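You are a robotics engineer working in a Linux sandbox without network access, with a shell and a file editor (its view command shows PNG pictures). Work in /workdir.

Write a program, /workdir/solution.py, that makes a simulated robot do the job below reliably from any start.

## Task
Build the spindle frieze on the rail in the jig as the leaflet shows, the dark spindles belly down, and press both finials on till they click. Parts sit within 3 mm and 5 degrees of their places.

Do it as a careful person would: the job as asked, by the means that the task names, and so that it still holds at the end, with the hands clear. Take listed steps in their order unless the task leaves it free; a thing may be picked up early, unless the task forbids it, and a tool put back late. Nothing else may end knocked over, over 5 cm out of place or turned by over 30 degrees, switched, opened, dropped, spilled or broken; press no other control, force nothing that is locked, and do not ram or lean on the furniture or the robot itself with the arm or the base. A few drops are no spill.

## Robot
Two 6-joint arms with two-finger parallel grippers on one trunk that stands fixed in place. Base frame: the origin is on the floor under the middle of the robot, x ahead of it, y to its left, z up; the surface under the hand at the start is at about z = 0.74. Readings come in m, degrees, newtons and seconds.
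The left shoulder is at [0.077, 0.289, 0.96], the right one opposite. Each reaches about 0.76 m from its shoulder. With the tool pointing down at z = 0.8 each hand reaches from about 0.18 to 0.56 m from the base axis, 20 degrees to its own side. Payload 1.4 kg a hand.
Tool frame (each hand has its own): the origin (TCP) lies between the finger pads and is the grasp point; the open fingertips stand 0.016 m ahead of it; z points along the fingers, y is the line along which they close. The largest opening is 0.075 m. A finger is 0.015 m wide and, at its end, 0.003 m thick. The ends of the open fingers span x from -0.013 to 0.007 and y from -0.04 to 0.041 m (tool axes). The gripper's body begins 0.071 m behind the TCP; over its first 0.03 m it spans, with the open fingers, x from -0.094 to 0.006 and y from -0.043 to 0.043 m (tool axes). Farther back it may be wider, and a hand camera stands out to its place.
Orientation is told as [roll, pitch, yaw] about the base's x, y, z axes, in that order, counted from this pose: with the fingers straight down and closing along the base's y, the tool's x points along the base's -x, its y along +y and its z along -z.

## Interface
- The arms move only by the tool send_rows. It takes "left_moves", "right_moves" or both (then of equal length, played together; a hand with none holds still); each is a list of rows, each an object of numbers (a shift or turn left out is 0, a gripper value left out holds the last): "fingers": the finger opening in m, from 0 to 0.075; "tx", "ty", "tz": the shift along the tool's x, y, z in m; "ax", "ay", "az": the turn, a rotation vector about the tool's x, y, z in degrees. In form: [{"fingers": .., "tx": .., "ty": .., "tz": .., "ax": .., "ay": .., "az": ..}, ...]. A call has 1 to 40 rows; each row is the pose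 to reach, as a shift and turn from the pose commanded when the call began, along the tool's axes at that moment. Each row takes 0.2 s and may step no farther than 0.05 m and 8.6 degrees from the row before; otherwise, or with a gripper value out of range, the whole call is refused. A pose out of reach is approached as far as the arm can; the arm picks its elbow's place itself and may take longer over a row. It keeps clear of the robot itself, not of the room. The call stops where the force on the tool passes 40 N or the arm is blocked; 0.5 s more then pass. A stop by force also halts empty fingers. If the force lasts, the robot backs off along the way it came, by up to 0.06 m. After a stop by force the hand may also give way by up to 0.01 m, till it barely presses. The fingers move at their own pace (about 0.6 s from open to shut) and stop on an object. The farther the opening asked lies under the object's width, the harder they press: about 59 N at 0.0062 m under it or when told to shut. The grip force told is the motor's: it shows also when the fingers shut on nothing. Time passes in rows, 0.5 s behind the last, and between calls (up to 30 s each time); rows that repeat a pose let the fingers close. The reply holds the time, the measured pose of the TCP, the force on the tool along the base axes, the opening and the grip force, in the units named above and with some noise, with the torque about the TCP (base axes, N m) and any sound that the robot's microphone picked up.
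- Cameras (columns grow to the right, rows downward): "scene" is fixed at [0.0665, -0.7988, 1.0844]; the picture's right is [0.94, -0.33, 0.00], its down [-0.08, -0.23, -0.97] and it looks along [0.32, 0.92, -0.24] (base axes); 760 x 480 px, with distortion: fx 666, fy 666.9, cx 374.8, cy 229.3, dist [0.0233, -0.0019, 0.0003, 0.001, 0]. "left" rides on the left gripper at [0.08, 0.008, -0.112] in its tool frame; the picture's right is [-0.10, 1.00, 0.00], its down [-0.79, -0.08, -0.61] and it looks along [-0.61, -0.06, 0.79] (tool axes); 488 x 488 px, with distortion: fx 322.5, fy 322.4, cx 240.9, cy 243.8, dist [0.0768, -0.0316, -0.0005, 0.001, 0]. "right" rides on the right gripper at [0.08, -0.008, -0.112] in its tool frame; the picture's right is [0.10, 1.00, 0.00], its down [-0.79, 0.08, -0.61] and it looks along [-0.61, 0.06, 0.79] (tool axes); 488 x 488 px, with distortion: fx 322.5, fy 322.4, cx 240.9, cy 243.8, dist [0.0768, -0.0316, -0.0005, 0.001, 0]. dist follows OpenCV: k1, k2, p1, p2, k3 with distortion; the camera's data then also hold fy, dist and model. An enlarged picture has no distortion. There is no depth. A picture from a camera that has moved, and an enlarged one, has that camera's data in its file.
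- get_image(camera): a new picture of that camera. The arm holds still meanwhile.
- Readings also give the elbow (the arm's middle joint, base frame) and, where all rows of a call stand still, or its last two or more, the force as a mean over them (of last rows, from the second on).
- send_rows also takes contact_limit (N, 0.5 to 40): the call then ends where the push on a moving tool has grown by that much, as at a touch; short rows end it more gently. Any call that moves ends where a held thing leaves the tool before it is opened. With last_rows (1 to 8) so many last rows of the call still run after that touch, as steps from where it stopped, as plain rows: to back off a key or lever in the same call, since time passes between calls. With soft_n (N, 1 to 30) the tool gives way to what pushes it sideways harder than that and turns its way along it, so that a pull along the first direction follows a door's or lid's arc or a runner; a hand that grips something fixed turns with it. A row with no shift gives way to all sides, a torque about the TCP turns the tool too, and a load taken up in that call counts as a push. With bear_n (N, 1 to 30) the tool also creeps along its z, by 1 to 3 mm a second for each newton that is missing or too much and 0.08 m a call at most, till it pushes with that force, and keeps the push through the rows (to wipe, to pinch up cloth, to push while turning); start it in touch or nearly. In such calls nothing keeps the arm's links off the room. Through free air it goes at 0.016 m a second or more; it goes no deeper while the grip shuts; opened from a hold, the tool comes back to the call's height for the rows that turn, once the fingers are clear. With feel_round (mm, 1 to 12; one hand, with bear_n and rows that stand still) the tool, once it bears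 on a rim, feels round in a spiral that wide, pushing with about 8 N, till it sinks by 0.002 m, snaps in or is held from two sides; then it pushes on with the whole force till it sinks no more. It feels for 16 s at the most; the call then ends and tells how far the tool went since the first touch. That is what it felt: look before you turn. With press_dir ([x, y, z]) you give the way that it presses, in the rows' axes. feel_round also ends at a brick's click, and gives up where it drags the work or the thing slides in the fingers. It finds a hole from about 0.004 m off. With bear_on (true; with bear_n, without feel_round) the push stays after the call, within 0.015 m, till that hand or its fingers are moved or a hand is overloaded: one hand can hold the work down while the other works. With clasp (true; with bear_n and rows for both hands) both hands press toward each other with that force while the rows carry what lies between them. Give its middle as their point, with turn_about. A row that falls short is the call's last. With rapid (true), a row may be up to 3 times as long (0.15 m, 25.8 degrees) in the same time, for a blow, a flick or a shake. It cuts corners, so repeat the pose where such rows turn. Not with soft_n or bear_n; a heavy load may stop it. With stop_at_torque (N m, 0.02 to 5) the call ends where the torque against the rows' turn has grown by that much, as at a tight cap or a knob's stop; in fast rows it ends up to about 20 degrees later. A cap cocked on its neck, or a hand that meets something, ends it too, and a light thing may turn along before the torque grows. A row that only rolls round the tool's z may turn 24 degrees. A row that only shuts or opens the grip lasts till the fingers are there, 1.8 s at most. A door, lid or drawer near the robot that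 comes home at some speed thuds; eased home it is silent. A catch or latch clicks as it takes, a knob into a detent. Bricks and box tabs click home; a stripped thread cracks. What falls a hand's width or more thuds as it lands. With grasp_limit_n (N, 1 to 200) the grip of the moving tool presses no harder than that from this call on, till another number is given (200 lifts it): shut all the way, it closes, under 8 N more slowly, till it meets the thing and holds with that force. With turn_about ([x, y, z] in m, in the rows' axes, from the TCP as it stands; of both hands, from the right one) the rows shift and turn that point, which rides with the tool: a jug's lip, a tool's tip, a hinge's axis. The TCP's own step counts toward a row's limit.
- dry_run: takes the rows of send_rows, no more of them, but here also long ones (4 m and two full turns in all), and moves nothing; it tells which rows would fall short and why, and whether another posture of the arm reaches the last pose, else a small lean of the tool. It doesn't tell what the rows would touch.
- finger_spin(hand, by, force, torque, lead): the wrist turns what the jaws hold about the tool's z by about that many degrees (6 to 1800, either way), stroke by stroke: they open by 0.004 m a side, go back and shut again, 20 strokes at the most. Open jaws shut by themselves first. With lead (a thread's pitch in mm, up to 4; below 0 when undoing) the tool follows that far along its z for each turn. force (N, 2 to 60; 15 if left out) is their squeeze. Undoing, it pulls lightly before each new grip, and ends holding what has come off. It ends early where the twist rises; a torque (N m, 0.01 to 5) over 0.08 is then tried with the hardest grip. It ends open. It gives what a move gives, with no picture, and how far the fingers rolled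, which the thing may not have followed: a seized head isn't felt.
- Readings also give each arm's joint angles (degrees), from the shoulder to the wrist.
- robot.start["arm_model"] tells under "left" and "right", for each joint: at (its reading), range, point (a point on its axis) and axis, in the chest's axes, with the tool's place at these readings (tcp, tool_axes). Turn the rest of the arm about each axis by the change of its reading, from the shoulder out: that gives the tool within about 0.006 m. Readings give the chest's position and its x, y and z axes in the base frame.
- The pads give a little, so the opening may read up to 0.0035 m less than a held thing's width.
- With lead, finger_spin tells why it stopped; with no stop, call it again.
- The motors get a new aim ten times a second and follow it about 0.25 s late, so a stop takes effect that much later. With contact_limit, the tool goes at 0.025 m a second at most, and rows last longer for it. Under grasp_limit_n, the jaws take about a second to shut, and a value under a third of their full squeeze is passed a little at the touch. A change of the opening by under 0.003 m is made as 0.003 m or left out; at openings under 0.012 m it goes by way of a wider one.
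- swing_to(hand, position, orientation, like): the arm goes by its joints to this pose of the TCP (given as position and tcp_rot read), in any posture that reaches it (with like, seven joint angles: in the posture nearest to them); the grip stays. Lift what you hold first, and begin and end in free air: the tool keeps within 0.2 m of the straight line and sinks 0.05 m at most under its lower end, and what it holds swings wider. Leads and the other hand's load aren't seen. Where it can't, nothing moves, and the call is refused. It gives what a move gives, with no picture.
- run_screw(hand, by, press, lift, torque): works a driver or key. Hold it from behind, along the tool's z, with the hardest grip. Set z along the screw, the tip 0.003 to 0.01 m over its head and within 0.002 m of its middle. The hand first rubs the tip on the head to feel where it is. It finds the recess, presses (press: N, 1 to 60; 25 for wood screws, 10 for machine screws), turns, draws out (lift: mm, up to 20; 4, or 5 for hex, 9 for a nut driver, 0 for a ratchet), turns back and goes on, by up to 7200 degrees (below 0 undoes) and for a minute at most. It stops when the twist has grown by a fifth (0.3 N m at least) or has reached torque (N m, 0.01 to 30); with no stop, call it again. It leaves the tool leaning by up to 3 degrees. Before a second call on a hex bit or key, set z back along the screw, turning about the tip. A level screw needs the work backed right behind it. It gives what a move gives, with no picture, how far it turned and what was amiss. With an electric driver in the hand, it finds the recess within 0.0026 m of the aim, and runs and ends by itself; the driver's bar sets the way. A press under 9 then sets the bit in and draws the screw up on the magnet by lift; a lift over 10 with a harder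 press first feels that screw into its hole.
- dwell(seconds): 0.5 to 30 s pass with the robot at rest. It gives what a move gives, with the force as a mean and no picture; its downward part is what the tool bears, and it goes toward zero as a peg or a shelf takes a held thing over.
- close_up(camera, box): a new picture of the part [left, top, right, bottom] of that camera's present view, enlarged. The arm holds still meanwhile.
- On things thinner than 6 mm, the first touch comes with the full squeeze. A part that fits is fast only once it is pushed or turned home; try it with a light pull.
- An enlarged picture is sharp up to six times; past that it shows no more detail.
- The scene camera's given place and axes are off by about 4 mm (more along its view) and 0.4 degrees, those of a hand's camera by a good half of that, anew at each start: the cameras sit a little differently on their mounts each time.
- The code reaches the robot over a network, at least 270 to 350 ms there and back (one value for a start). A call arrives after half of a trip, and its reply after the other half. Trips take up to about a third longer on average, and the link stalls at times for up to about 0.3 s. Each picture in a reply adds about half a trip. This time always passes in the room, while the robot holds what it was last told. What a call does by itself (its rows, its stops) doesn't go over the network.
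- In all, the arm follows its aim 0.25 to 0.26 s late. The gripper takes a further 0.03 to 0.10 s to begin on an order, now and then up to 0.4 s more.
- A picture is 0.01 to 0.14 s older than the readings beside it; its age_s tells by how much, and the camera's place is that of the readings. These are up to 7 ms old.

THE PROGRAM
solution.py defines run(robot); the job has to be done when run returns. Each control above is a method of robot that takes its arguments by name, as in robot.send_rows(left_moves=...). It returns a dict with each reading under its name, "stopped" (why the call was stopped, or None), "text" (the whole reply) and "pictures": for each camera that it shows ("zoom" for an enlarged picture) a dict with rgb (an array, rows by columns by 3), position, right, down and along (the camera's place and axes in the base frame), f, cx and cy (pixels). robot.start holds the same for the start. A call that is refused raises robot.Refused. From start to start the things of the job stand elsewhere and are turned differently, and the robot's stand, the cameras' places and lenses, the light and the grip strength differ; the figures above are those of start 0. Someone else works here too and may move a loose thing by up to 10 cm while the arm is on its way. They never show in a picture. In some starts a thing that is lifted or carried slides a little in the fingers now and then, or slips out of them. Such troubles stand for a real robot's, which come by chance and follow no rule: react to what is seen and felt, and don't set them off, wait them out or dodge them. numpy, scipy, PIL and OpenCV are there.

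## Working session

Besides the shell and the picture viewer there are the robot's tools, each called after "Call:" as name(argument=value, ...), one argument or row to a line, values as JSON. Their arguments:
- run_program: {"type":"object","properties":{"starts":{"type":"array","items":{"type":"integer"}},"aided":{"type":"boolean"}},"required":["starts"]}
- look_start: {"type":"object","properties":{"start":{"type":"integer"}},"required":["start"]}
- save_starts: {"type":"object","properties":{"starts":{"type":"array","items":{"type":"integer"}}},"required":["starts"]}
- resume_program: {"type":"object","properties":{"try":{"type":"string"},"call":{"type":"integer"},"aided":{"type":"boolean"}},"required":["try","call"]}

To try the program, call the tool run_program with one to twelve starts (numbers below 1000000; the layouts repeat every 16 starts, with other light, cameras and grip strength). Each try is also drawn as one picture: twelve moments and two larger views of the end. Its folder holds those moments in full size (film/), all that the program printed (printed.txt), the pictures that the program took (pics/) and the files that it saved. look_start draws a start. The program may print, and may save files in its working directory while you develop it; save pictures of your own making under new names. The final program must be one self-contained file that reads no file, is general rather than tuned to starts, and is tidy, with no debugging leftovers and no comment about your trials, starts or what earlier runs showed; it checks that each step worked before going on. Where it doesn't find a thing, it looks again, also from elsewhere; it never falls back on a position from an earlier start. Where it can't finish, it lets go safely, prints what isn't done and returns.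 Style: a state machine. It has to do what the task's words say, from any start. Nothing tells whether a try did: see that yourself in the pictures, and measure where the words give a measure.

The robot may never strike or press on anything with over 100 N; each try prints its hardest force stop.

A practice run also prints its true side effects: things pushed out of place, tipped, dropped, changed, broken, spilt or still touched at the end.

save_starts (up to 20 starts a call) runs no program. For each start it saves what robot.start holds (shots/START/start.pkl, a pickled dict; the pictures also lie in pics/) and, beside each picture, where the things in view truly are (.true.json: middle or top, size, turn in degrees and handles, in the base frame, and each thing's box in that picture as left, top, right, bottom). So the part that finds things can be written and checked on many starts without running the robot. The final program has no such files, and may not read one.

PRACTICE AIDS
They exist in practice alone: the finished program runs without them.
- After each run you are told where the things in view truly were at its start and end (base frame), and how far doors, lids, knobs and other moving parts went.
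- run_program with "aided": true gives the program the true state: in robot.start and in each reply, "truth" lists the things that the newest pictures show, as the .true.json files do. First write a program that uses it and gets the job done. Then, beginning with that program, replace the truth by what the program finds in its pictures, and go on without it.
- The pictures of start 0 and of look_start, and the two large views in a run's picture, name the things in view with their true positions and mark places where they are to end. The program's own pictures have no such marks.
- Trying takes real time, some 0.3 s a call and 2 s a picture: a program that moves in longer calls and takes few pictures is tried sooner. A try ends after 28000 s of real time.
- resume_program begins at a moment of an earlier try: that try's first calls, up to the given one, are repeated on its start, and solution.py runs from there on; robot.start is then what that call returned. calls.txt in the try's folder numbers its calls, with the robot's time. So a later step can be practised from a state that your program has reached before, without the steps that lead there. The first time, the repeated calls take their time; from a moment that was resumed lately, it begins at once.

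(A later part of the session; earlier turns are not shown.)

```bash
cd /workdir; cat src/d_arm.py src/e_plan.py
```

```text
# ---------------------------------------------------------------- arms (sizes in mm, tool frame)

JOINTS = [0, 1, 3, 4, 5, 6]
STIFFNESS = np.array([80, 80, 80, 10, 10, 10])      # of the joints, in N m per radian
WIDE_OPEN = 0.075
PAD = 5                     # how far ahead of the TCP the pads take hold
# Sections of a finger: z, its two ends in x, its thickness.
FINGER = np.array([(16, -5, 7.5, 2.5), (0, -19, 7.5, 5), (-12, -27, 7.5, 7), (-27, -52, 7.5, 14),
                   (-42, -97, 7.5, 22), (-70, -97, 7.5, 24.5)])
# The outline that a finger shows to its camera: x, y outward from the pad, z.
FINGER_OUTLINE = np.array([(7.5, 13.4, -28), (7.5, 7, -12.6), (7.5, 2.2, 13.9), (7.5, 0, 14), (-3.9, 0, 15.8),
                           (-18.3, 0, -0.8), (-30.3, 0, -20)])
WRIST = [Box(106, 88, -84, -58, x=-44), Box(60, 60, -200, -84, x=-44), Box(70, 64, -200, -132, x=-102),
         Box(90, 12, -125, -110, x=30), Box(30, 44, -132, -101, x=89)]


def finger_points(opening, sections=FINGER):
    """Points on the faces of both fingers, one set for each."""
    levels = np.concatenate([np.linspace(a, b, 3)[1:] for a, b in zip(sections[:-1], sections[1:])] + [sections[:1]])
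    one = np.array([(x, opening / 2 / MM + y, z) for z, back, front, thick in levels
                    for x in np.linspace(back, front, int((front - back) / 14) + 2) for y in (0, thick)]) * MM
    return one, one * [1, -1, 1]


def hand_body(arm, T):
    """A rough solid round an arm's hand."""
    width = arm.opening / MM
    return Body("hand", WRIST + [Box(105, width + 48, -58, -25, x=-45), Box(50, width + 24, -25, 16, x=-17)], T=T)


class Chain:
    """An arm's joints: the tool's pose for given angles, and the angles for a given pose."""

    def __init__(self, model, chest):
        self.rest = np.radians(model["at"])[JOINTS]
        self.limits = np.radians(model["range"])[JOINTS]
        self.limits[2, 0] = 20 * DEG            # the elbow is straight a little below this
        self.points = apply(chest, np.array(model["point"])[JOINTS])
        self.axes = unit(np.array(model["axis"])[JOINTS]) @ chest[:3, :3].T
        self.tool = chest @ pose(model["tcp"], turn(turn_vector(np.transpose(model["tool_axes"]))))

    def forward(self, angles):
        T, axes, points = np.tile(np.eye(4), (len(angles), 1, 1)), [], []
        for axis, point, angle in zip(self.axes, self.points, (angles - self.rest).T):
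            axes.append(T[:, :3, :3] @ axis)
            points.append(T[:, :3, :3] @ point + T[:, :3, 3])
            R = turn(np.outer(angle, axis))
            T = T @ pose(point - R @ point, R)
        T = T @ self.tool
        return T, np.concatenate([np.cross(axes, T[:, :3, 3] - points), axes], axis=2).transpose(1, 2, 0)

    def bearing(self, points):
        return np.arctan2(points[..., 1] - self.points[0, 1], points[..., 0] - self.points[0, 0])

    def solve(self, targets, angles=None, rounds=10):
        """Angles for each pose, and the least room that they leave to the joints' ends (-1: no solution)."""
        if angles is None:
            angles = np.tile(np.radians([0, 25, 90, 45, 90, 0]), (len(targets), 1))
            angles[:, 0] = self.bearing(targets[:, :3, 3]) * self.axes[0, 2]
        weights = np.array([1, 1, 1, 0.15, 0.15, 0.15])
        for _ in range(rounds):
            T, J = self.forward(angles)
            miss, J = twist_between(T, targets) * weights, J * weights[:, None]
            JT = J.transpose(0, 2, 1)
            step = np.linalg.solve(JT @ J + 2e-5 * np.eye(6), JT @ miss[..., None])[..., 0]
            angles = np.clip(angles + step / np.maximum(1, np.abs(step).max(axis=1) / 0.6)[:, None], *self.limits.T)
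        room = np.minimum(angles - self.limits[:, 0], self.limits[:, 1] - angles) * [1, 1, 0.25, 1, 1, 0.5]
        return angles, np.where(length(miss) < 0.5 * MM, room.min(axis=1), -1.0)


class Arm:
    """One arm with its gripper and camera.

    A Kalman filter learns from the pictures how far the true tool lies from its reading.
    Its state holds the joints' offsets, the base's and the tool's own misplacement, the
    sag under gravity, the joints' play, and a remainder that fades as the arm moves on.
    """

    PLAY, REMAINDER = slice(24, 30), slice(30, 36)
    PRIOR = np.concatenate([                    # standard deviations
        np.radians([0.4, 0.5, 0.5, 1.3, 1.0, 2.8]),                         # joint offsets
        np.array([6, 6, 3]) * MM, np.radians([0.2, 0.3, 1.0]),              # base
        np.ones(3) * 1.2 * MM, np.ones(3) * 0.3 * DEG,                      # tool
        np.radians([0.1, 0.6, 1.0, 2.0, 1.5, 0.1]),                         # sag
        np.radians([0.14, 0.06, 0.06, 0.06, 0.08, 0.08]),                   # play
        np.ones(3) * 0.6 * MM, np.ones(3) * 0.12 * DEG])                    # remainder
    SAG = {10: -1.0, 19: 1.3, 21: 3.0, 22: 1.5}         # the errors that the arm's own weight sets off from zero

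    def __init__(self, robot, side):
        start = robot.start
        self.robot, self.side, self.sign = robot, side, 1 if side == "left" else -1
        self.chain = Chain(start["arm_model"][side], pose(start["chest position"], np.transpose(start["chest axes"])))
        self.errors, self.doubt = np.zeros(36), np.diag(self.PRIOR ** 2)
        self.errors[list(self.SAG)] = np.radians(list(self.SAG.values()))
        self.angles, self.clicked = self.chain.rest, False
        self.note(start)
        self.commanded, self.gap = self.read, np.zeros(3)
        self.mount_as_read = inverse(self.read) @ View(start["pictures"][side], self).read
        self.mount, self.calibrated = self.mount_as_read.copy(), False
        self.load = self.hold = None            # the part in the fingers and its pose in the tool frame
        self.width = 0.0                        # of what the fingers last shut on

    def listen(self, reply):
        self.clicked |= any(word in str(reply.get("heard")) for word in ("snap", "click"))
        return reply

    def note(self, reply):
        """Takes in the readings of a reply."""
        self.reply = self.listen(reply)
        axes = Rotation.from_euler("xyz", reply[self.side + "_tcp_rot"], degrees=True).as_matrix()
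        self.read = pose(reply[self.side + "_position"], axes @ np.diag([-1.0, 1.0, -1.0]))
        self.opening = reply[self.side + "_grip_width"]
        self.force = np.array(reply[self.side + "_force"])
        angles = np.radians(reply[self.side + "_joint angles"])[JOINTS]
        travel, self.angles = np.abs(angles - self.angles), angles
        kept = np.ones(36)
        kept[self.PLAY] = np.exp(-(travel / (2 * DEG)) ** 2)
        kept[self.REMAINDER] = 0.98 * np.exp(-travel.sum() / (80 * DEG))
        fresh = 1 - kept ** 2
        fresh[self.PLAY] = 1
        self.errors = self.errors * kept
        self.doubt = self.doubt * np.outer(kept, kept) + np.diag(fresh * self.PRIOR ** 2)

    def effects(self, angles):
        """The tool's twist for a unit of each error, at each set of angles."""
        T, J = self.chain.forward(angles)
        own = np.zeros_like(J)
        own[:, :3, :3] = own[:, 3:, 3:] = T[:, :3, :3]
        lever = -(carried_over(-0.1 * T[:, :3, 2]) @ J)[:, 2:3]
        return np.concatenate([J, carried_over(T[:, :3, 3] - self.chain.points[0]), own, J * lever, J,
                               np.broadcast_to(np.eye(6), J.shape)], axis=2)

    def tool(self):
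        return moved(self.read, self.effects(self.angles[None])[0] @ self.errors)

    def reach(self, targets):
        """The readings at which the true tool has these poses, and the joints' room there."""
        angles, _ = self.chain.solve(targets)
        for _ in range(2):
            readings = moved(targets, -self.effects(angles) @ self.errors)
            angles, room = self.chain.solve(readings, angles, 3)
        return readings, room

    def camera_effects(self):
        return carried_over(self.read[:3, :3] @ self.mount[:3, 3]) @ self.effects(self.angles[None])[0]

    def camera_doubt(self):
        H = self.camera_effects()
        return H @ self.doubt @ H.T

    def learn(self, view, information, cov):
        """Takes in a camera pose that was fitted, from the predicted pose with the covariance cov."""
        H, offset = self.camera_effects(), twist_between(self.tool() @ self.mount, view.T)
        gain = self.doubt @ H.T @ np.linalg.inv(np.eye(6) + information @ H @ self.doubt @ H.T)
        self.errors = self.errors + gain @ (information + np.linalg.inv(cov)) @ offset
        doubt = self.doubt - gain @ information @ H @ self.doubt
        self.doubt = (doubt + doubt.T) / 2

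    def picture(self):
        """A new view from the hand's camera, with the hand itself blocked out."""
        view = View(self.listen(self.robot.get_image(camera=self.side))["pictures"][self.side], self)
        self.read = view.read @ inverse(self.mount_as_read)
        if not self.calibrated:
            self.calibrate(view)
        view.T = self.tool() @ self.mount
        back, margin = inverse(self.mount), 3 if self.calibrated else 14
        for k in range(len(FINGER) - 1):
            for points in finger_points(self.opening, FINGER[k:k + 2]):
                view.block(apply(back, points), margin)
        view.block(apply(back, WRIST[0].skin), margin + 6)
        return view

    def calibrate(self, view):
        """Finds where the camera sits on its mount from the outlines of the fingers."""
        corners = (FINGER_OUTLINE + [0, self.opening / 2 / MM, 0]) * MM
        sides = [line_points(a, b) for flip in (1, -1)
                 for a, b in zip(corners[:-1] * [1, flip, 1], corners[1:] * [1, flip, 1]) if length(a - b) > 0]
        points, steps = (np.concatenate([side[k][::2] for side in sides]) for k in (0, 1))
        back = inverse(self.mount_as_read)
        normal = unit(view.lens(apply(back, points + steps)) - view.lens(apply(back, points)))[:, ::-1] * [1, -1]
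        best, grid = np.zeros(3), np.mgrid[-6:7, -6:7, -6:7].reshape(3, -1).T * MM
        for step, blur in ((1.0, 1.8), (0.3, 0.9), (0.08, 0.8)):
            smooth, tries = cv2.GaussianBlur(view.rgb, (0, 0), blur), best + grid * step
            uv = view.lens(apply(back, (points + tries[:, None]).reshape(-1, 3))).reshape(len(tries), -1, 2)
            contrast = length(view.sample(smooth, uv + normal * blur) - view.sample(smooth, uv - normal * blur))
            score = np.tanh(contrast / 20).mean(axis=1)
            best = tries[score.argmax()]
        if score.max() > 0.7:
            self.mount, self.calibrated = shifted(self.mount_as_read, -best), True

    def skin(self, opening=None):
        """Points on the hand and on what it holds, with the room that each needs round it."""
        fingers = np.concatenate(finger_points(self.opening if opening is None else opening))
        points = np.concatenate([fingers] + [solid.skin for solid in WRIST])
        room = np.interp(-points[:, 2], [-10 * MM, 50 * MM], [2 * MM, 8 * MM])
        if self.load is not None and opening is None:
            points = np.concatenate([points, apply(self.hold, self.load.skin)])
            room = np.r_[room, np.zeros(len(self.load.skin))]
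        return points, room

    def play(self, path, fingers=None, **limits):
        """Commands these readings, one row each."""
        for first in range(0, len(path), 40):
            poses = inverse(self.commanded) @ np.array(path[first:first + 40])
            rows = [dict(zip(("tx", "ty", "tz", "ax", "ay", "az"), map(float, row)))
                    for row in np.c_[poses[:, :3, 3], turn_vector(poses[:, :3, :3]) / DEG]]
            if fingers is not None:
                rows[0]["fingers"] = float(fingers)
            self.note(self.robot.send_rows(**{self.side + "_moves": rows}, **limits))
            self.commanded = path[first + len(rows) - 1]
            if self.reply["stopped"] or any("out of reach" in key for key in self.reply):
                self.commanded = self.read
                break
        if self.load is not None:
            self.load.T = self.tool() @ self.hold

    def path_to(self, readings, step):
        """Rows that ease from the last command through the readings and rest at each."""
        path = [self.commanded]
        for reading in readings:
            twist = twist_between(path[-1], reading)
            count = int(max(length(twist[:3]) / step, length(twist[3:]) / (5 * DEG))) + 1
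            shares = np.arange(1, count + 1) / count
            eased = shares + 0.4 * shares * (1 - shares) * (2 * shares - 1)
            path += [*glide(path[-1], reading, eased), reading, reading]
        return path[1:]

    def send(self, targets, step=0.03, fingers=None, **limits):
        """Moves the true tool through poses in straight lines."""
        self.play(self.path_to(self.reach(np.array(targets))[0], step), fingers, **limits)
        if not limits:                          # the next move makes up for a gap that is wide or lasts
            gap = twist_between(self.commanded, self.read)
            lasts = length(gap[:3] - self.gap) < 0.4 * length(gap[:3])
            share = 0.7 if lasts else np.clip(length(gap[:3]) / 0.014, 0.2, 0.7)
            self.commanded, self.gap = moved(self.commanded, share * gap), gap[:3]

    def hold_still(self):
        """Fetches fresh readings."""
        self.play([self.commanded])

    def set_fingers(self, opening):
        self.play([self.commanded] * 3, opening)

    def grasp(self, width):
        """Shuts the fingers; returns whether they met something of about this width."""
        self.set_fingers(0)
        self.width = width
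        return abs(self.opening + 1 * MM - width) <= 4 * MM

    def holds(self):
        """Whether the fingers are still kept apart by what they grasped."""
        return self.opening > self.width - 9 * MM

    def bear_down(self, rest, depth):
        """Commands the tool deeper, allowing for the way the soft joints give, and keeps it over the reading rest."""
        J = self.chain.forward(self.angles[None])[1][0]
        give = J @ (J[2] / STIFFNESS)
        drift = twist_between(self.read, rest) * [1, 1, 0, 1, 1, 1]
        self.play(self.path_to([moved(self.commanded, 0.7 * drift - depth * give / give[2])], 0.003))

    def ease_off(self):
        self.play(self.path_to([self.read], 0.01))


# ---------------------------------------------------------------- planning

HOVER = 12 * MM             # a part is carried off and brought in this far clear of its seat
STAND_OFF = 45 * MM         # the fingers come in, and leave, over this length along their own line
TILTS = np.radians(np.arange(0, 80, 5))


class Grips:
    """Tool poses in a part's frame, by (spot, tilt) and by spin, and the cost of each (spot, tilt).

    A spot is a height on the part and a distance from its middle toward the hand, in mm.
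    """

    def __init__(self, spots, spins, heading):
        height, back = np.repeat(spots, len(TILTS), axis=0).T
        self.tilts = np.tile(TILTS, len(spots))
        poses = pose(np.c_[-back, 0 * back, height] * MM, pointing(self.tilts, 0)) @ place(0, 0, -PAD)
        self.poses = spins @ (spun(heading * DEG) @ poses)[:, None]
        tilt = self.tilts / DEG
        self.costs = (0.5 * np.abs(tilt - 15) + np.maximum(tilt - 30, 0) * (height + 20) / 100
                      + 0.2 * np.abs(height[0] - height) + 0.3 * np.abs(back))


class Kind:
    """How a kind of part is gripped and put in (mm).

    Its width between the pads; the spots to hold it by, and those for when it has fallen over;
    how many turns about its upright leave it the same; how deep it goes into its seat; the
    points that have to meet the seat; and how far it stands proud until it is pressed.
    A part with several depths meets something at each of them, the deepest first.
    """

    def __init__(self, width, spots, fallen_spots, turns, depths, tips, proud=0, heading=0):
        self.depths = np.array(depths) * MM
        self.width, self.depth, self.proud, self.round = width * MM, self.depths[0], proud * MM, turns > 4
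        self.opening, self.tips = self.width + 17 * MM, np.array(tips) * MM
        self.spins = spun(np.arange(turns) * 2 * np.pi / turns)
        self.usual, self.rescue = (Grips(some, self.spins, heading) for some in (spots, fallen_spots))

    def grips(self, part):
        return self.rescue if fallen(part.T) else self.usual

    def nearest_spin(self, T, like):
        """The pose T, turned as the part's shape allows to match another pose best."""
        turning = T[:3, :3].T @ like[:3, :3]
        angle = np.arctan2(turning[1, 0] - turning[0, 1], turning[0, 0] + turning[1, 1])
        share = 2 * np.pi / len(self.spins)
        return T @ spun(angle if self.round else share * np.round(angle / share))

    def misfit(self, part, T):
        """How far a part is from the pose T: sideways and upward at its worst tip, and its lean."""
        T = self.nearest_spin(T, part.T)
        off = apply(part.T, self.tips) - apply(T, self.tips)
        return length(off[:, :2]).max(), off[np.abs(off[:, 2]).argmax(), 2], length(twist_between(part.T, T)[3:])


SPINDLE = Kind(19, [(87, 0)], [(90, 6), (90, 8)], 24, [11], [(0, 0, -11)])
KINDS = {"ball spindle": SPINDLE, "vase spindle": SPINDLE,
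         "post": Kind(28, [(80, 0), (68, 0), (55, 0)], [(72, 4)], 4, [13], [(7, 7, -11), (-7, -7, -11)]),
         "finial": Kind(25, [(15, 0), (18, 0)], [(18, 5)], 24, [12], [(0, 0, 0)], proud=2),
         "top rail": Kind(36, [(14, 0), (17, 0), (15, 15), (15, 30), (15, 45), (15, -30)], [(15, 60), (15, -60)], 2,
                          [34, 22], [(0, MORTISE, 0), (0, -MORTISE, 0)], heading=90)}


def clearance(poses, skin, obstacles, horizon=25 * MM):
    """The least room to spare round the skin, for each obstacle and each pose."""
    points, room = skin
    world = (points @ poses[:, :3, :3].transpose(0, 2, 1) + poses[:, None, :3, 3]).reshape(-1, 3)
    return np.array([(body.distance(world, horizon).reshape(len(poses), -1) - room).min(axis=1) for body in obstacles])


def pose_cost(arm, stages, skin, obstacles, least_room=2.5 * DEG, least_spare=0.0):
    """Cost of bringing the hand to each pose of the first stage and on through the others (inf: can't)."""
    first = stages[0]
    heading = np.arctan2(-first[:, 0, 1], first[:, 1, 1]) - arm.chain.bearing(first[:, :3, 3])
    cost = 0.08 * np.abs(np.angle(np.exp(1j * heading))) / DEG
    cost[cost > 10] = np.inf
    room, spare = np.full(len(first), np.inf), np.full(len(first), np.inf)
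    for poses in stages:
        live = np.isfinite(cost) & (room > least_room) & (spare > least_spare)
        if live.any():
            room[live] = np.minimum(room[live], arm.reach(poses[live])[1])
            live &= room > least_room
        if live.any():
            spare[live] = np.minimum(spare[live], clearance(poses[live], skin, obstacles).min(axis=0))
    cost += 2 * np.maximum(6 - room / DEG, 0) + 3 * np.maximum(2 - spare / MM, 0)
    return np.where((room > least_room) & (spare > least_spare), cost, np.inf)


def grip_stages(tools, kind):
    return [tools, shifted(tools, (kind.depth + HOVER) * UP), tools @ pose(-STAND_OFF * UP)]


def best_grips(arm, part, T, obstacles):
    """For each (height, tilt): the cheapest tool pose to grip the part where it has the pose T, and its cost."""
    kind = KINDS[part.name]
    tools = T @ kind.grips(part).poses
    cost = pose_cost(arm, grip_stages(tools.reshape(-1, 4, 4), kind), arm.skin(kind.opening),
                     obstacles + [make(part.name, T)]).reshape(tools.shape[:2])
    return tools[np.arange(len(tools)), cost.argmin(axis=1)], cost.min(axis=1)


def route(arm, goal, obstacles, rng):
    """Poses to pass through on a free way to the goal; None if no way is found."""
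    start, skin = arm.tool(), arm.skin()
    ends = np.array([start, goal])
    end_spare, end_room = clearance(ends, skin, obstacles), arm.reach(ends)[1]
    ways = [ends]
    for size in np.linspace(0.3, 1.6, 240):
        twists = size * rng.normal([-0.03, 0, 0.05, 0, -0.1, 0], [0.04, 0.04, 0.05, 0, 0.15, 0], (2, 6))
        vias = moved(ends, twists)[rng.permutation([True, rng.random() < 0.6])]
        ways.append(np.array([start, *vias, goal]))
    steps = [length(twist_between(way[:-1], way[1:]) * [1, 1, 1, 0.15, 0.15, 0.15]) for way in ways]
    for k in np.argsort([legs.sum() + 0.03 * len(legs) for legs in steps]):
        way = ways[k]
        path = np.concatenate([glide(A, B, np.linspace(0, 1, int(size / 0.012) + 2))
                               for A, B, size in zip(way[:-1], way[1:], steps[k])])
        growth = 0.15 * np.maximum(length(path[:, None, :3, 3] - ends[:, :3, 3]) - 0.03, 0)
        needed = np.minimum(12 * MM, (end_spare[:, None] - 1.5 * MM + growth).min(axis=2))
        if (clearance(path, skin, obstacles) >= needed).all() and arm.reach(path)[1].min() >= min(DEG, *end_room):
            return list(way[1:])
    return None


def meeting(giver, taker, grip, obstacles, rng, count=150):
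    """Cost and tool pose at which the giver holds its load out so that the taker reaches a grip on it."""
    opening = KINDS[giver.load.name].opening
    stages = giver.hold @ grip @ pose(np.outer([0, -STAND_OFF], UP))
    if clearance(stages, taker.skin(opening), [hand_body(giver, np.eye(4))]).min() < 6 * MM:
        return np.inf, None
    # The hands lie about alike on both sides of the robot's middle plane.
    across = unit(UP - stages[0][:3, 2]) * -giver.sign
    along = unit(np.cross(across, [1, 0, 0]))
    axes = (turn(rng.normal(0, 6 * DEG, (count, 3))) @ turn(np.outer(rng.uniform(-np.pi, np.pi, count), [0, 1, 0]))
            @ np.array([np.cross(across, along), across, along]))
    tools = pose(rng.uniform((0.28, -0.05, 0.93), (0.42, 0.05, 1.12), (count, 3)), axes)
    points, room = giver.skin()
    cost = (pose_cost(giver, [tools, tools @ pose(-STAND_OFF * UP)], (points, room + 15 * MM), obstacles, 6 * DEG)
            + pose_cost(taker, [tools @ stage for stage in stages], taker.skin(opening), obstacles, 6 * DEG)
            + 0.1 * length(twist_between(giver.tool(), tools)[:, 3:]) / DEG)
    return cost.min(), tools[cost.argmin()]


def viewpoint(arm, point, obstacles, distance=0.26, lean=10, side=0):
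    """A tool pose whose camera has the point in the free part of its picture; None if there is none."""
    tilt, swing, far = (a.ravel() for a in np.meshgrid(TILTS[:13], np.radians(np.arange(-75, 76, 15)), [1, 1.2, 1.45]))
    axes = pointing(tilt, arm.chain.bearing(point) + swing)
    rays = axes @ arm.mount[:3, :3] @ unit(np.array([0, -0.4, 1])) * (far * distance)[:, None]
    tools = pose(point - rays - axes @ arm.mount[:3, 3], axes)
    cost = pose_cost(arm, [tools, tools @ pose(15 * MM * UP)], arm.skin(), obstacles)
    cost += 0.4 * np.abs(tilt / DEG - lean) + 0.15 * np.abs(swing / DEG - side) + 30 * (far - 1)
    others = [body for body in obstacles if body.distance(point[None], 0.01)[0] > 5 * MM]
    cost += 30 * (first_hit(others, point, -rays)[0] < 1)
    return tools[cost.argmin()] if np.isfinite(cost.min()) else None
```

```bash
cd /workdir; cat src/c_vision.py src/f_bench.py
```

```text
# ---------------------------------------------------------------- pictures

class View:
    """One picture, its lens, and the pose T of its camera (x right, y down, z along)."""

    def __init__(self, picture, arm):
        self.arm, self.placed = arm, False      # whose camera took it; whether T was found in the picture
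        self.rgb = np.asarray(picture["rgb"], np.float32)[..., :3]
        self.smooth = cv2.GaussianBlur(self.rgb, (0, 0), 0.6)
        self.height, self.width = self.rgb.shape[:2]
        self.f = np.array([picture["f"], picture.get("fy", picture["f"])], float)
        self.centre = np.array([picture["cx"], picture["cy"]], float)
        self.dist = np.array(picture.get("dist", np.zeros(5)), float)
        axes = np.c_[picture["right"], picture["down"], picture["along"]]
        self.read = pose(picture["position"], Rotation.from_matrix(axes).as_matrix())
        self.T = self.read.copy()
        self.blocked = np.zeros((self.height, self.width), np.uint8)

    def lens(self, local):
        depth = np.maximum(local[:, 2], 1e-3)
        x, y = local[:, 0] / depth, local[:, 1] / depth
        k1, k2, p1, p2, k3 = self.dist
        r2 = np.minimum(x * x + y * y, 1.6)
        s = 1 + r2 * (k1 + r2 * (k2 + r2 * k3))
        bent = np.c_[x * s + 2 * p1 * x * y + p2 * (r2 + 2 * x * x), y * s + p1 * (r2 + 2 * y * y) + 2 * p2 * x * y]
        return self.centre + self.f * bent

    def pixels(self, points):
        return self.lens(apply(inverse(self.T), np.atleast_2d(points)))

    def block(self, local, margin):
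        """Marks the outline of points (camera frame) as showing the robot itself."""
        local = local[local[:, 2] > 5 * MM]
        if len(local) >= 3:
            hull = cv2.convexHull(np.clip(self.lens(local), -4000, 4000).astype(np.int32))
            cv2.fillConvexPoly(self.blocked, hull, 1)
            cv2.polylines(self.blocked, [hull], True, 1, int(2 * margin) + 1)

    def shows(self, uv, border=4):
        u, v = np.round(np.clip(uv, -1, 5000)).astype(int).T
        inside = (u >= border) & (v >= border) & (u < self.width - border) & (v < self.height - border)
        return inside & (self.blocked[np.clip(v, 0, self.height - 1), np.clip(u, 0, self.width - 1)] == 0)

    def sample(self, image, uv):
        flat = uv.reshape(-1, 2).astype(np.float32)
        flat = np.vstack([flat, np.zeros((-len(flat) % 256, 2), np.float32)]).reshape(-1, 256, 2)
        values = cv2.remap(image, flat, None, cv2.INTER_LINEAR, borderMode=cv2.BORDER_REPLICATE)
        return values.reshape(-1, *image.shape[2:])[:uv.size // 2].reshape(uv.shape[:-1] + image.shape[2:])


def first_hit(bodies, eye, rays):
    """For each ray: its parameter at the first hit, the body's index (-1: none) and the surface."""
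    t, who, surface = np.full(len(rays), np.inf), np.full(len(rays), -1), np.zeros(len(rays), int)
    for k, body in enumerate(bodies):
        depth, face = body.hit(eye, rays)
        nearer = depth < t
        t, who, surface = np.minimum(t, depth), np.where(nearer, k, who), np.where(nearer, face, surface)
    return t, who, surface


PLAIN, ON_GREEN, HOLE = range(3)


class Edges:
    """The edges of some bodies that a view should show, as short pieces.

    A piece is the rim of a dark hole, wood against the green table, or a plain
    step in colour.  Its normal points out of the hole or toward the green.
    """

    def __init__(self, view, bodies, wanted, spacing=4.0):
        self.view, self.bodies = view, bodies
        eye, found = view.T[:3, 3], []
        for k, body in enumerate(bodies):
            if body in wanted:
                P, S, hole = body.outline(eye)
                uv = view.pixels(P)
                shown = length(view.pixels(P + S) - uv) * view.shows(uv)
                keep = np.diff(np.floor(np.cumsum(shown * np.where(hole, 2, 1)) / spacing), prepend=0) > 0
                found.append((P[keep], S[keep], hole[keep], np.full(keep.sum(), k)))
        P, S, hole, owner = (np.concatenate(column) for column in zip(*found))
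        distance = length(P - eye)
        across = unit(np.cross(P - eye, S))
        pixel = across * (distance / view.f[0])[:, None]
        rays = (P - eye)[None] + np.array([-3, -1.2, 0, 1.2, 3])[:, None, None] * pixel[None]
        t, who, surface = (a.reshape(5, -1) for a in first_hit(bodies, eye, rays.reshape(-1, 3)))
        face = who * 1024 + surface
        ahead = (1 - t) * distance
        hidden = (ahead[2] > 2.5 * MM) | ((ahead > 4 * MM) & (who != owner)).any(axis=0)
        is_edge = (face[1] != face[3]) | (np.abs(np.minimum(t[1], 9) - np.minimum(t[3], 9)) * distance > 6 * MM)
        own = (who[1] == owner) | (who[3] == owner)
        table = np.isin(who, [k for k, body in enumerate(bodies) if body.name == "table"])
        keep = ~hidden & own & (is_edge | hole)
        flip = np.where(table[1] & ~hole, -1.0, 1.0)[:, None]
        self.kind = np.where(hole, HOLE, np.where(table[1] | table[3], ON_GREEN, PLAIN))[keep]
        self.crowded = ((face[0] != face[1]) | (face[3] != face[4]))[keep]
        self.outer = ((who[1] != who[3]) | hole)[keep]
        self.owner = owner[keep]
        self.local = np.zeros((keep.sum(), 3, 3))
        triple = np.stack([P, P + unit(S) * 0.2 * MM, P + flip * across * 0.2 * MM], axis=1)[keep]
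        for k in np.unique(self.owner):
            self.local[self.owner == k] = apply(inverse(bodies[k].T), triple[self.owner == k])

    def __len__(self):
        return len(self.owner)

    def of(self, body):
        return self.owner == self.bodies.index(body)

    def project(self):
        triple = np.zeros_like(self.local)
        for k in np.unique(self.owner):
            triple[self.owner == k] = apply(self.bodies[k].T, self.local[self.owner == k])
        self.points = triple[:, 0]
        self.uv = self.view.pixels(self.points)
        self.tangent = unit(self.view.pixels(triple[:, 1]) - self.uv)
        normal = self.tangent[:, ::-1] * [1, -1]
        self.normal = normal * np.sign(np.sum(normal * (self.view.pixels(triple[:, 2]) - self.uv), axis=1))[:, None]

    def jacobian(self, mover):
        """How the pieces' pixels (n x 2) change with a twist of the camera or of one body."""
        G = np.stack([self.view.pixels(self.points + e * 1e-5) - self.uv for e in np.eye(3)], axis=2) / 1e-5
        J = np.concatenate([G, np.cross((self.points - mover.T[:3, 3])[:, None], G)], axis=2)
        return -J if mover is self.view else J * self.of(mover)[:, None, None]

    def response(self, slope):
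        """Strength of each piece's kind of edge, from the colour's slope along its normal."""
        kind = self.kind.reshape(-1, *[1] * (slope.ndim - 2))
        red, green, blue = np.moveaxis(slope, -1, 0)
        plain = np.sqrt((red + green + blue) ** 2 / 9 + 0.7 * (red - green) ** 2 + 0.3 * (green - blue) ** 2)
        return np.where(kind == ON_GREEN, green - red, np.where(kind == HOLE, (red + green + blue) / 3, plain))

    def measure(self, reach):
        """Offset along the normal to the best edge near each piece, and how clear that edge is (0 to 1)."""
        n = int(4 * reach) + 5
        offsets = np.arange(-n, n + 1) * 0.5
        uv = (self.uv[:, None, None] + offsets[None, :, None, None] * self.normal[:, None, None]
              + np.array([-1.3, 0, 1.3])[None, None, :, None] * self.tangent[:, None, None])
        colour = self.view.sample(self.view.smooth, uv).mean(axis=2)
        strength = self.response((colour[:, 4:] + colour[:, 3:-1] - colour[:, 1:-3] - colour[:, :-4]) / 3)
        left, mid, right = strength[:, :-2], strength[:, 1:-1], strength[:, 2:]
        offsets = offsets[3:-3]
        score = np.where((mid >= left) & (mid > right), mid, 0) * np.exp(-0.5 * (offsets / reach) ** 2)
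        row, best = np.arange(len(self)), score.argmax(axis=1)
        left, mid, right = left[row, best], mid[row, best], right[row, best]
        offset = offsets[best] + 0.25 * (right - left) / np.maximum(2 * mid - left - right, 1e-6)
        clear = np.clip((mid - 1.2) / 3.0, 0, 1) * (score[row, best] > 0)
        return np.clip(offset, -n, n), clear

    def support(self, holes_only=False):
        """Share of the outer edges that the picture shows where they should be, and their count."""
        chosen = self.kind == HOLE if holes_only else self.outer
        if not chosen.any():
            return 0.0, 0
        self.project()
        offset, clear = self.measure(1.0)
        return float(np.mean(((np.abs(offset) < 1.2) & (clear > 0.3))[chosen])), int(chosen.sum())


def search(edges, mover, cov, rng, count=2500):
    """Moves the camera or a body to the best match of edges anywhere within its covariance."""
    edges.project()
    view, J = edges.view, edges.jacobian(mover) @ np.linalg.cholesky(cov)
    Jn = np.einsum("ni,nij->nj", edges.normal, J)
    leverage = np.einsum("ni,ij,nj->n", Jn, np.linalg.inv(Jn.T @ Jn / 400 + np.eye(6)), Jn)
    weight = np.sqrt(leverage) * np.where(edges.kind == PLAIN, 0.5, 1.0) * np.where(edges.outer, 1.0, 0.5)
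    pick = rng.choice(len(edges), 350, p=weight / weight.sum())
    uv, normal, J, Jn, kind = edges.uv[pick], edges.normal[pick], J[pick], Jn[pick], edges.kind[pick]
    metric, axes = np.linalg.eigh(Jn.T @ Jn / len(pick))
    size = np.sqrt(metric.sum())
    tries = np.vstack([np.zeros(6), 1.25 * rng.standard_normal((count if size > 3 else count // 5, 6))])
    blur = float(np.clip(size / 4, 1.2, 4.0))
    while True:
        smooth = cv2.GaussianBlur(view.rgb, (0, 0), blur)
        channels = cv2.merge([smooth[..., 1] - smooth[..., 0], smooth.mean(axis=2)])
        slopes = cv2.merge([cv2.Sobel(channels, cv2.CV_32F, *d, scale=blur / 8) for d in ((1, 0), (0, 1))])
        slopes[view.blocked > 0] = 0
        at = uv + (J.reshape(-1, 6) @ tries.T).T.reshape(len(tries), -1, 2)
        g = view.sample(slopes, at)
        green = g[..., 0] * normal[:, 0] + g[..., 2] * normal[:, 1]
        light = g[..., 1] * normal[:, 0] + g[..., 3] * normal[:, 1]
        match = np.where(kind == ON_GREEN, green / 12, np.where(kind == HOLE, light, np.hypot(light, green)) / 8)
        score = np.tanh(match).mean(axis=1) - 0.002 * np.sum(tries ** 2, axis=1)
        elite = tries[np.argsort(-score)[:24]]
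        if blur <= 1.0:
            break
        step = np.minimum(0.6, 0.6 * blur / np.sqrt(np.maximum(metric, 1e-9)))
        tries = np.vstack([elite, np.repeat(elite, 20, axis=0) + (rng.standard_normal((480, 6)) * step) @ axes.T])
        blur *= 0.8
    mover.T = moved(mover.T, np.linalg.cholesky(cov) @ elite[0])


def refine(edges, mover, mean, cov, reaches):
    """Robust least squares on the edges; returns the information that they hold on the mover's twist."""
    prior, information = np.linalg.inv(cov), np.zeros((6, 6))
    for reach in reaches:
        edges.project()
        offset, clear = edges.measure(reach)
        J = np.einsum("ni,nij->nj", edges.normal, edges.jacobian(mover))
        trust = clear * np.where(edges.crowded, 0.3, 1.0) * np.where(edges.outer, 1.0, 0.5)
        trust /= 0.45 ** 2 * max(1.0, np.sqrt(trust.sum() / 40))
        pull, step = prior @ twist_between(mover.T, mean), np.zeros(6)
        for _ in range(5):
            weight = trust / (1 + ((offset - J @ step) / (0.5 * reach)) ** 2) ** 2
            information = J.T @ (J * weight[:, None])
            step = np.linalg.solve(information + prior, J.T @ (weight * offset) + pull)
        mover.T = moved(mover.T, step)
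    return information


def fit(view, bodies, wanted, mover, cov, rng):
    """Fits the pose of the camera or of one body to the edges of the wanted bodies.

    Returns the edges at the fitted pose and the information that they gave.
    """
    mean, information = mover.T.copy(), np.zeros((6, 6))
    for stage in range(3):
        edges = Edges(view, bodies, wanted)
        if len(edges) < 12:
            break
        if stage == 0:
            search(edges, mover, cov, rng)
        else:
            information = refine(edges, mover, mean, cov, (2.5, 2.0, 1.5) if stage < 2 else (1.5, 1.0, 1.0))
    return edges, information


# ---------------------------------------------------------------- finding things anywhere on the table

CELL = 2.5 * MM
FLOOR_PLAN = np.stack(np.meshgrid(np.arange(0.12, 0.78, CELL), np.arange(-0.55, 0.55, CELL), indexing="ij"), axis=-1)


def laid_flat(view, height, known):
    """The picture as a plan at one height: 1 for wood, -1 for green, 0 where unseen or a known body is."""
    points = np.c_[FLOOR_PLAN.reshape(-1, 2), np.full(FLOOR_PLAN.size // 2, height)]
    uv = view.pixels(points)
    seen = view.shows(uv)
    seen[seen] = first_hit(known, view.T[:3, 3], points[seen] - view.T[:3, 3])[1] < 0
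    red, green, _ = view.sample(cv2.GaussianBlur(view.rgb, (0, 0), 1.0), np.clip(uv, -9, 999)).T
    return (seen * np.tanh((red - green) / (red + green + 10) / 0.06)).reshape(FLOOR_PLAN.shape[:2]).astype(np.float32)


def spot(plan, shapes, yaws):
    """Where, and turned how, the shapes match a plan best: (score, pose) for each yaw, the best first."""
    half = int(max(length(apply(shape.T, shape.skin)[:, :2]).max() for shape in shapes) / CELL) + 7
    cells = np.mgrid[-half:half + 1, -half:half + 1].reshape(2, -1).T * CELL
    upright = first_hit(shapes, 50 * UP, np.c_[cells, np.full(len(cells), -50)])[1] >= 0
    upright = upright.reshape(2 * half + 1, -1).astype(np.float32)
    found = []
    for yaw in yaws:
        inside = cv2.warpAffine(upright, cv2.getRotationMatrix2D((half, half), yaw / DEG, 1), upright.shape)
        around = cv2.dilate(inside, np.ones((11, 11))) - inside
        score = cv2.filter2D(plan, -1, inside / inside.sum() - around / around.sum(), borderType=cv2.BORDER_CONSTANT)
        best = np.unravel_index(score.argmax(), score.shape)
        found.append((float(score[best]), pose((*FLOOR_PLAN[best], TABLE_HEIGHT), turn(yaw * UP))))
    return sorted(found, key=lambda match: -match[0])


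# ---------------------------------------------------------------- what is where

def keep_out(T, *box):
    return Body("keep out", [Box(*box)], T=T)


class Bench:
    """The bench as the robot knows it, and the ways of looking at it."""

    def __init__(self, arms, rng):
        self.arms, self.rng = arms, rng
        self.stand = Body("stand", [Box(270, 900, 500, 865, x=35)]
                          + [Box(130, 130, 865, 1150, x=55, y=y) for y in (300, -300)])
        self.T, self.fixed, self.zones = None, [], []
        self.parts, self.settled = [], []       # settled parts stand in a hole, so their place is exact

    def set_frame(self, T):
        self.T = T
        self.fixed = [make(name, T) for name in ("table", "jig", "racks")]
        leaflet = T @ place(72, 0, 0) @ pose(axes=turn([0, 33 * DEG, 0]))
        self.zones = [keep_out(T, 800, 2000, -30, 0, 210, -660), keep_out(leaflet, 100, 680, 0, 330, 50, 0),
                      keep_out(T, 600, 300, 0, 90, 100, -580), keep_out(T, 600, 300, 0, 500, 100, 720)]

    def other(self, arm):
        return self.arms[1 - self.arms.index(arm)]

    def bodies(self, arm):
        """All that the arm's camera may see, the other hand included."""
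        other = self.other(arm)
        return self.fixed + self.parts + [self.stand, hand_body(other, other.tool())]

    def obstacles(self, arm, but=None):
        return [body for body in self.bodies(arm) + self.zones if body is not arm.load and body is not but]

    def look(self, arm, touching=False):
        """Takes a picture and places its camera by the fixed things in it."""
        view = arm.picture()
        self.place_camera(view, touching)
        return view

    def place_camera(self, view, touching=False, slack=0.0):
        """Fits a view's camera to the things whose place is exact; returns whether that worked."""
        arm = view.arm
        predicted, load = view.T.copy(), arm.load
        if load is not None:
            load.T = arm.tool() @ arm.hold
        cov = 2 * arm.camera_doubt() + (spread(4, 1) if touching else spread(0.5 + slack / MM, 0.1 + slack * 60))
        edges, information = fit(view, self.bodies(arm), self.fixed[1:] + self.settled, view, cov, self.rng)
        share, count = edges.support()
        view.placed = share > 0.6 and count >= 40
        if not view.placed:
            view.T = predicted
        elif not touching and not slack:
            arm.learn(view, information, cov)
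        if load is not None:
            load.T = view.T @ inverse(arm.mount) @ arm.hold
        return view.placed

    def locate(self, view, part, cov):
        """Fits a part to a picture; returns how well it matches, from 0 to 1."""
        bodies = [body for body in self.bodies(view.arm) if body is not part] + [part]
        edges, _ = fit(view, bodies, [part], part, cov, self.rng)
        share, count = edges.support()
        lies = part.T[2, 3] < TABLE_HEIGHT + 60 * MM and all(arm.load is not part for arm in self.arms)
        if part.name == "top rail" and lies and abs(part.T[2, 2]) > 0.7:
            holes, shown = edges.support(holes_only=True)       # its mortises tell how it lies lengthwise
            if shown >= 8 or part not in self.parts:
                share = min(share, holes + 0.2)
        return share * min(1.0, count / 24)

    def best_fit(self, view, part, options, least):
        """Fits a part from several starts, each a pose, a covariance and a bonus; keeps the best if it is good."""
        best, before = (least, part.T), part.T
        for part.T, cov, bonus in options:
            score = self.locate(view, part, cov)
            if score > least:
                best = max(best, (score + bonus, part.T), key=lambda match: match[0])
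        part.T = best[1]
        return best[0] if part.T is not before else 0.0

    def wrong_side(self, view, rail):
        """Whether the top rail shows the camera its other broad face than thought; the underside has round holes."""
        eye = view.T[:3, 3]
        top = apply(inverse(rail.T), eye)[2] > 0
        lines = apply(rail.T, np.array([[(x, y, TOP_RAIL_HEIGHT * top) for y in range(-115, 116)]
                                        for x in (0, -10, 10)]) * MM)
        rays = lines[0] - eye
        uv = view.pixels(lines.reshape(-1, 3)).reshape(3, -1, 2)
        others = [body for body in self.bodies(view.arm) if body is not rail]
        seen = view.shows(uv[0]) & (np.abs(unit(rays) @ rail.T[:3, 2]) > 0.35) & (first_hit(others, eye, rays)[0] > 1)
        if seen.sum() < 70:
            return False
        light = view.sample(view.smooth, uv).mean(axis=2)[:, seen]
        return (np.mean(light[0] < 0.6 * light[1:].min(axis=0)) > 0.05) == top

    def follow_load(self, arm, eye, touching):
        """Looks with one arm's camera where the part in a hand truly is; returns whether that worked."""
        view, part = self.look(eye, touching), arm.load
        tool = view.T @ inverse(arm.mount) if eye is arm else arm.tool()
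        lever = carried_over(part.T[:3, 3] - apply(tool, PAD * MM * UP))
        hand = spread(0.1, 0.05) if eye is arm else spread(1.5, 0.3)
        firm, swung = (lever @ (hand + spread([shift, 0.5, shift], [0.5, swing, 0.5], tool[:3, :3])) @ lever.T
                       for shift, swing in ((0.5, 0.6), (2, 5)))
        slid = shifted(part.T, -5 * MM * UP), swung + spread([0, 0, 7], 0), 0
        seen = self.best_fit(view, part, [(part.T, firm, 0.03), slid], 0.55)
        arm.hold = inverse(tool) @ part.T
        return seen > 0 and view.placed

    def free(self, part):
        """Whether no other known part takes up the place of this one."""
        middle = apply(part.T, part.skin.mean(axis=0))[None]
        return all(other.distance(middle, 0.01)[0] > 4 * MM for other in self.parts if other is not part)

    def forget(self, part):
        self.parts = [other for other in self.parts if other is not part]
        self.settled = [other for other in self.settled if other is not part]

    def settle(self, part, T):
        self.forget(part)
        part.T = T
        self.parts.append(part)
        self.settled.append(part)

    def guesses(self, view, name, roll):
        """Poses, each with its covariance, at which a picture may show a part that rests with this roll."""
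        shape = make(name, resting(name, roll))
        height = apply(shape.T, shape.skin)[:, 2].max()
        plan = laid_flat(view, TABLE_HEIGHT + 0.7 * height, self.bodies(view.arm)[1:])
        plan[(FLOOR_PLAN - self.T[:2, 3]) @ self.T[:2, 0] < FRONT_EDGE * MM] = 0
        if name == "finial" and roll == 0:
            places = [spot(plan, [shape], [0])[0][1]]
            places += [self.T @ place(x, -RACK_Y, RACK_TOP) for x in range(-135, 130, 14)]
            return [(T, spread([7, 8, 0.2], 0.1)) for T in places]
        rail = name == "top rail"
        doubt = ([4, 12, 0.2], [0.1, 0.1, 1.5]) if rail else ([6, 4, 0.5], [0.1, 1.5, 5])
        places = [T for _, T in spot(plan, [shape], np.radians(np.arange(-90, 90, 3 if rail else 10)))[:2]]
        return [(T @ shape.T, spread(*doubt, T[:3, :3])) for T in places]

    def discover(self, view, name):
        """Looks in a picture for a loose part that isn't known yet, and returns it or None."""
        best, found = 0.78, None
        for roll in ROLLS[name]:
            for T, cov in self.guesses(view, name, roll):
                part = make(name, T)
                if view.shows(view.pixels(T[:3, 3]))[0] and self.free(part):
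                    score = self.locate(view, part, cov)
                    if score > best and self.free(part):
                        best, found = score, part
            if found is not None and roll == 0:
                break
        if found is not None:
            self.parts.append(found)
            if name == "top rail" and self.wrong_side(view, found):
                found.T = found.T @ rolled(180)
        return found

    def find_frame(self, arm):
        """Finds the jig and the racks in a picture taken from where the arm is."""
        self.fixed = []
        view = arm.picture()
        plan = laid_flat(view, TABLE_HEIGHT + 25 * MM, [self.stand])
        for _, T in spot(plan, [make("jig"), make("racks")], np.radians(np.arange(-20, 21, 2)))[:2]:
            self.set_frame(T)
            view.T = arm.tool() @ arm.mount
            if self.place_camera(view, slack=8 * MM):
                seen, read = view.T @ inverse(arm.mount), arm.tool()
                # The wrist's roll is read too coarsely to tell a small turn of the bench.
                yaw = turn_vector(T[:3, :3])[2] + twist_between(seen, read)[5]
                yaw = np.sign(yaw) * max(abs(yaw) - 6 * DEG, 0.0)
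                tool_on_bench = (inverse(T) @ seen)[:3, 3]
                origin = read[:3, 3] - turn(yaw * UP) @ tool_on_bench
                self.set_frame(pose((origin[0], origin[1], TABLE_HEIGHT), turn(yaw * UP)))
                view.T = arm.tool() @ arm.mount
                return self.place_camera(view)
        return False
```

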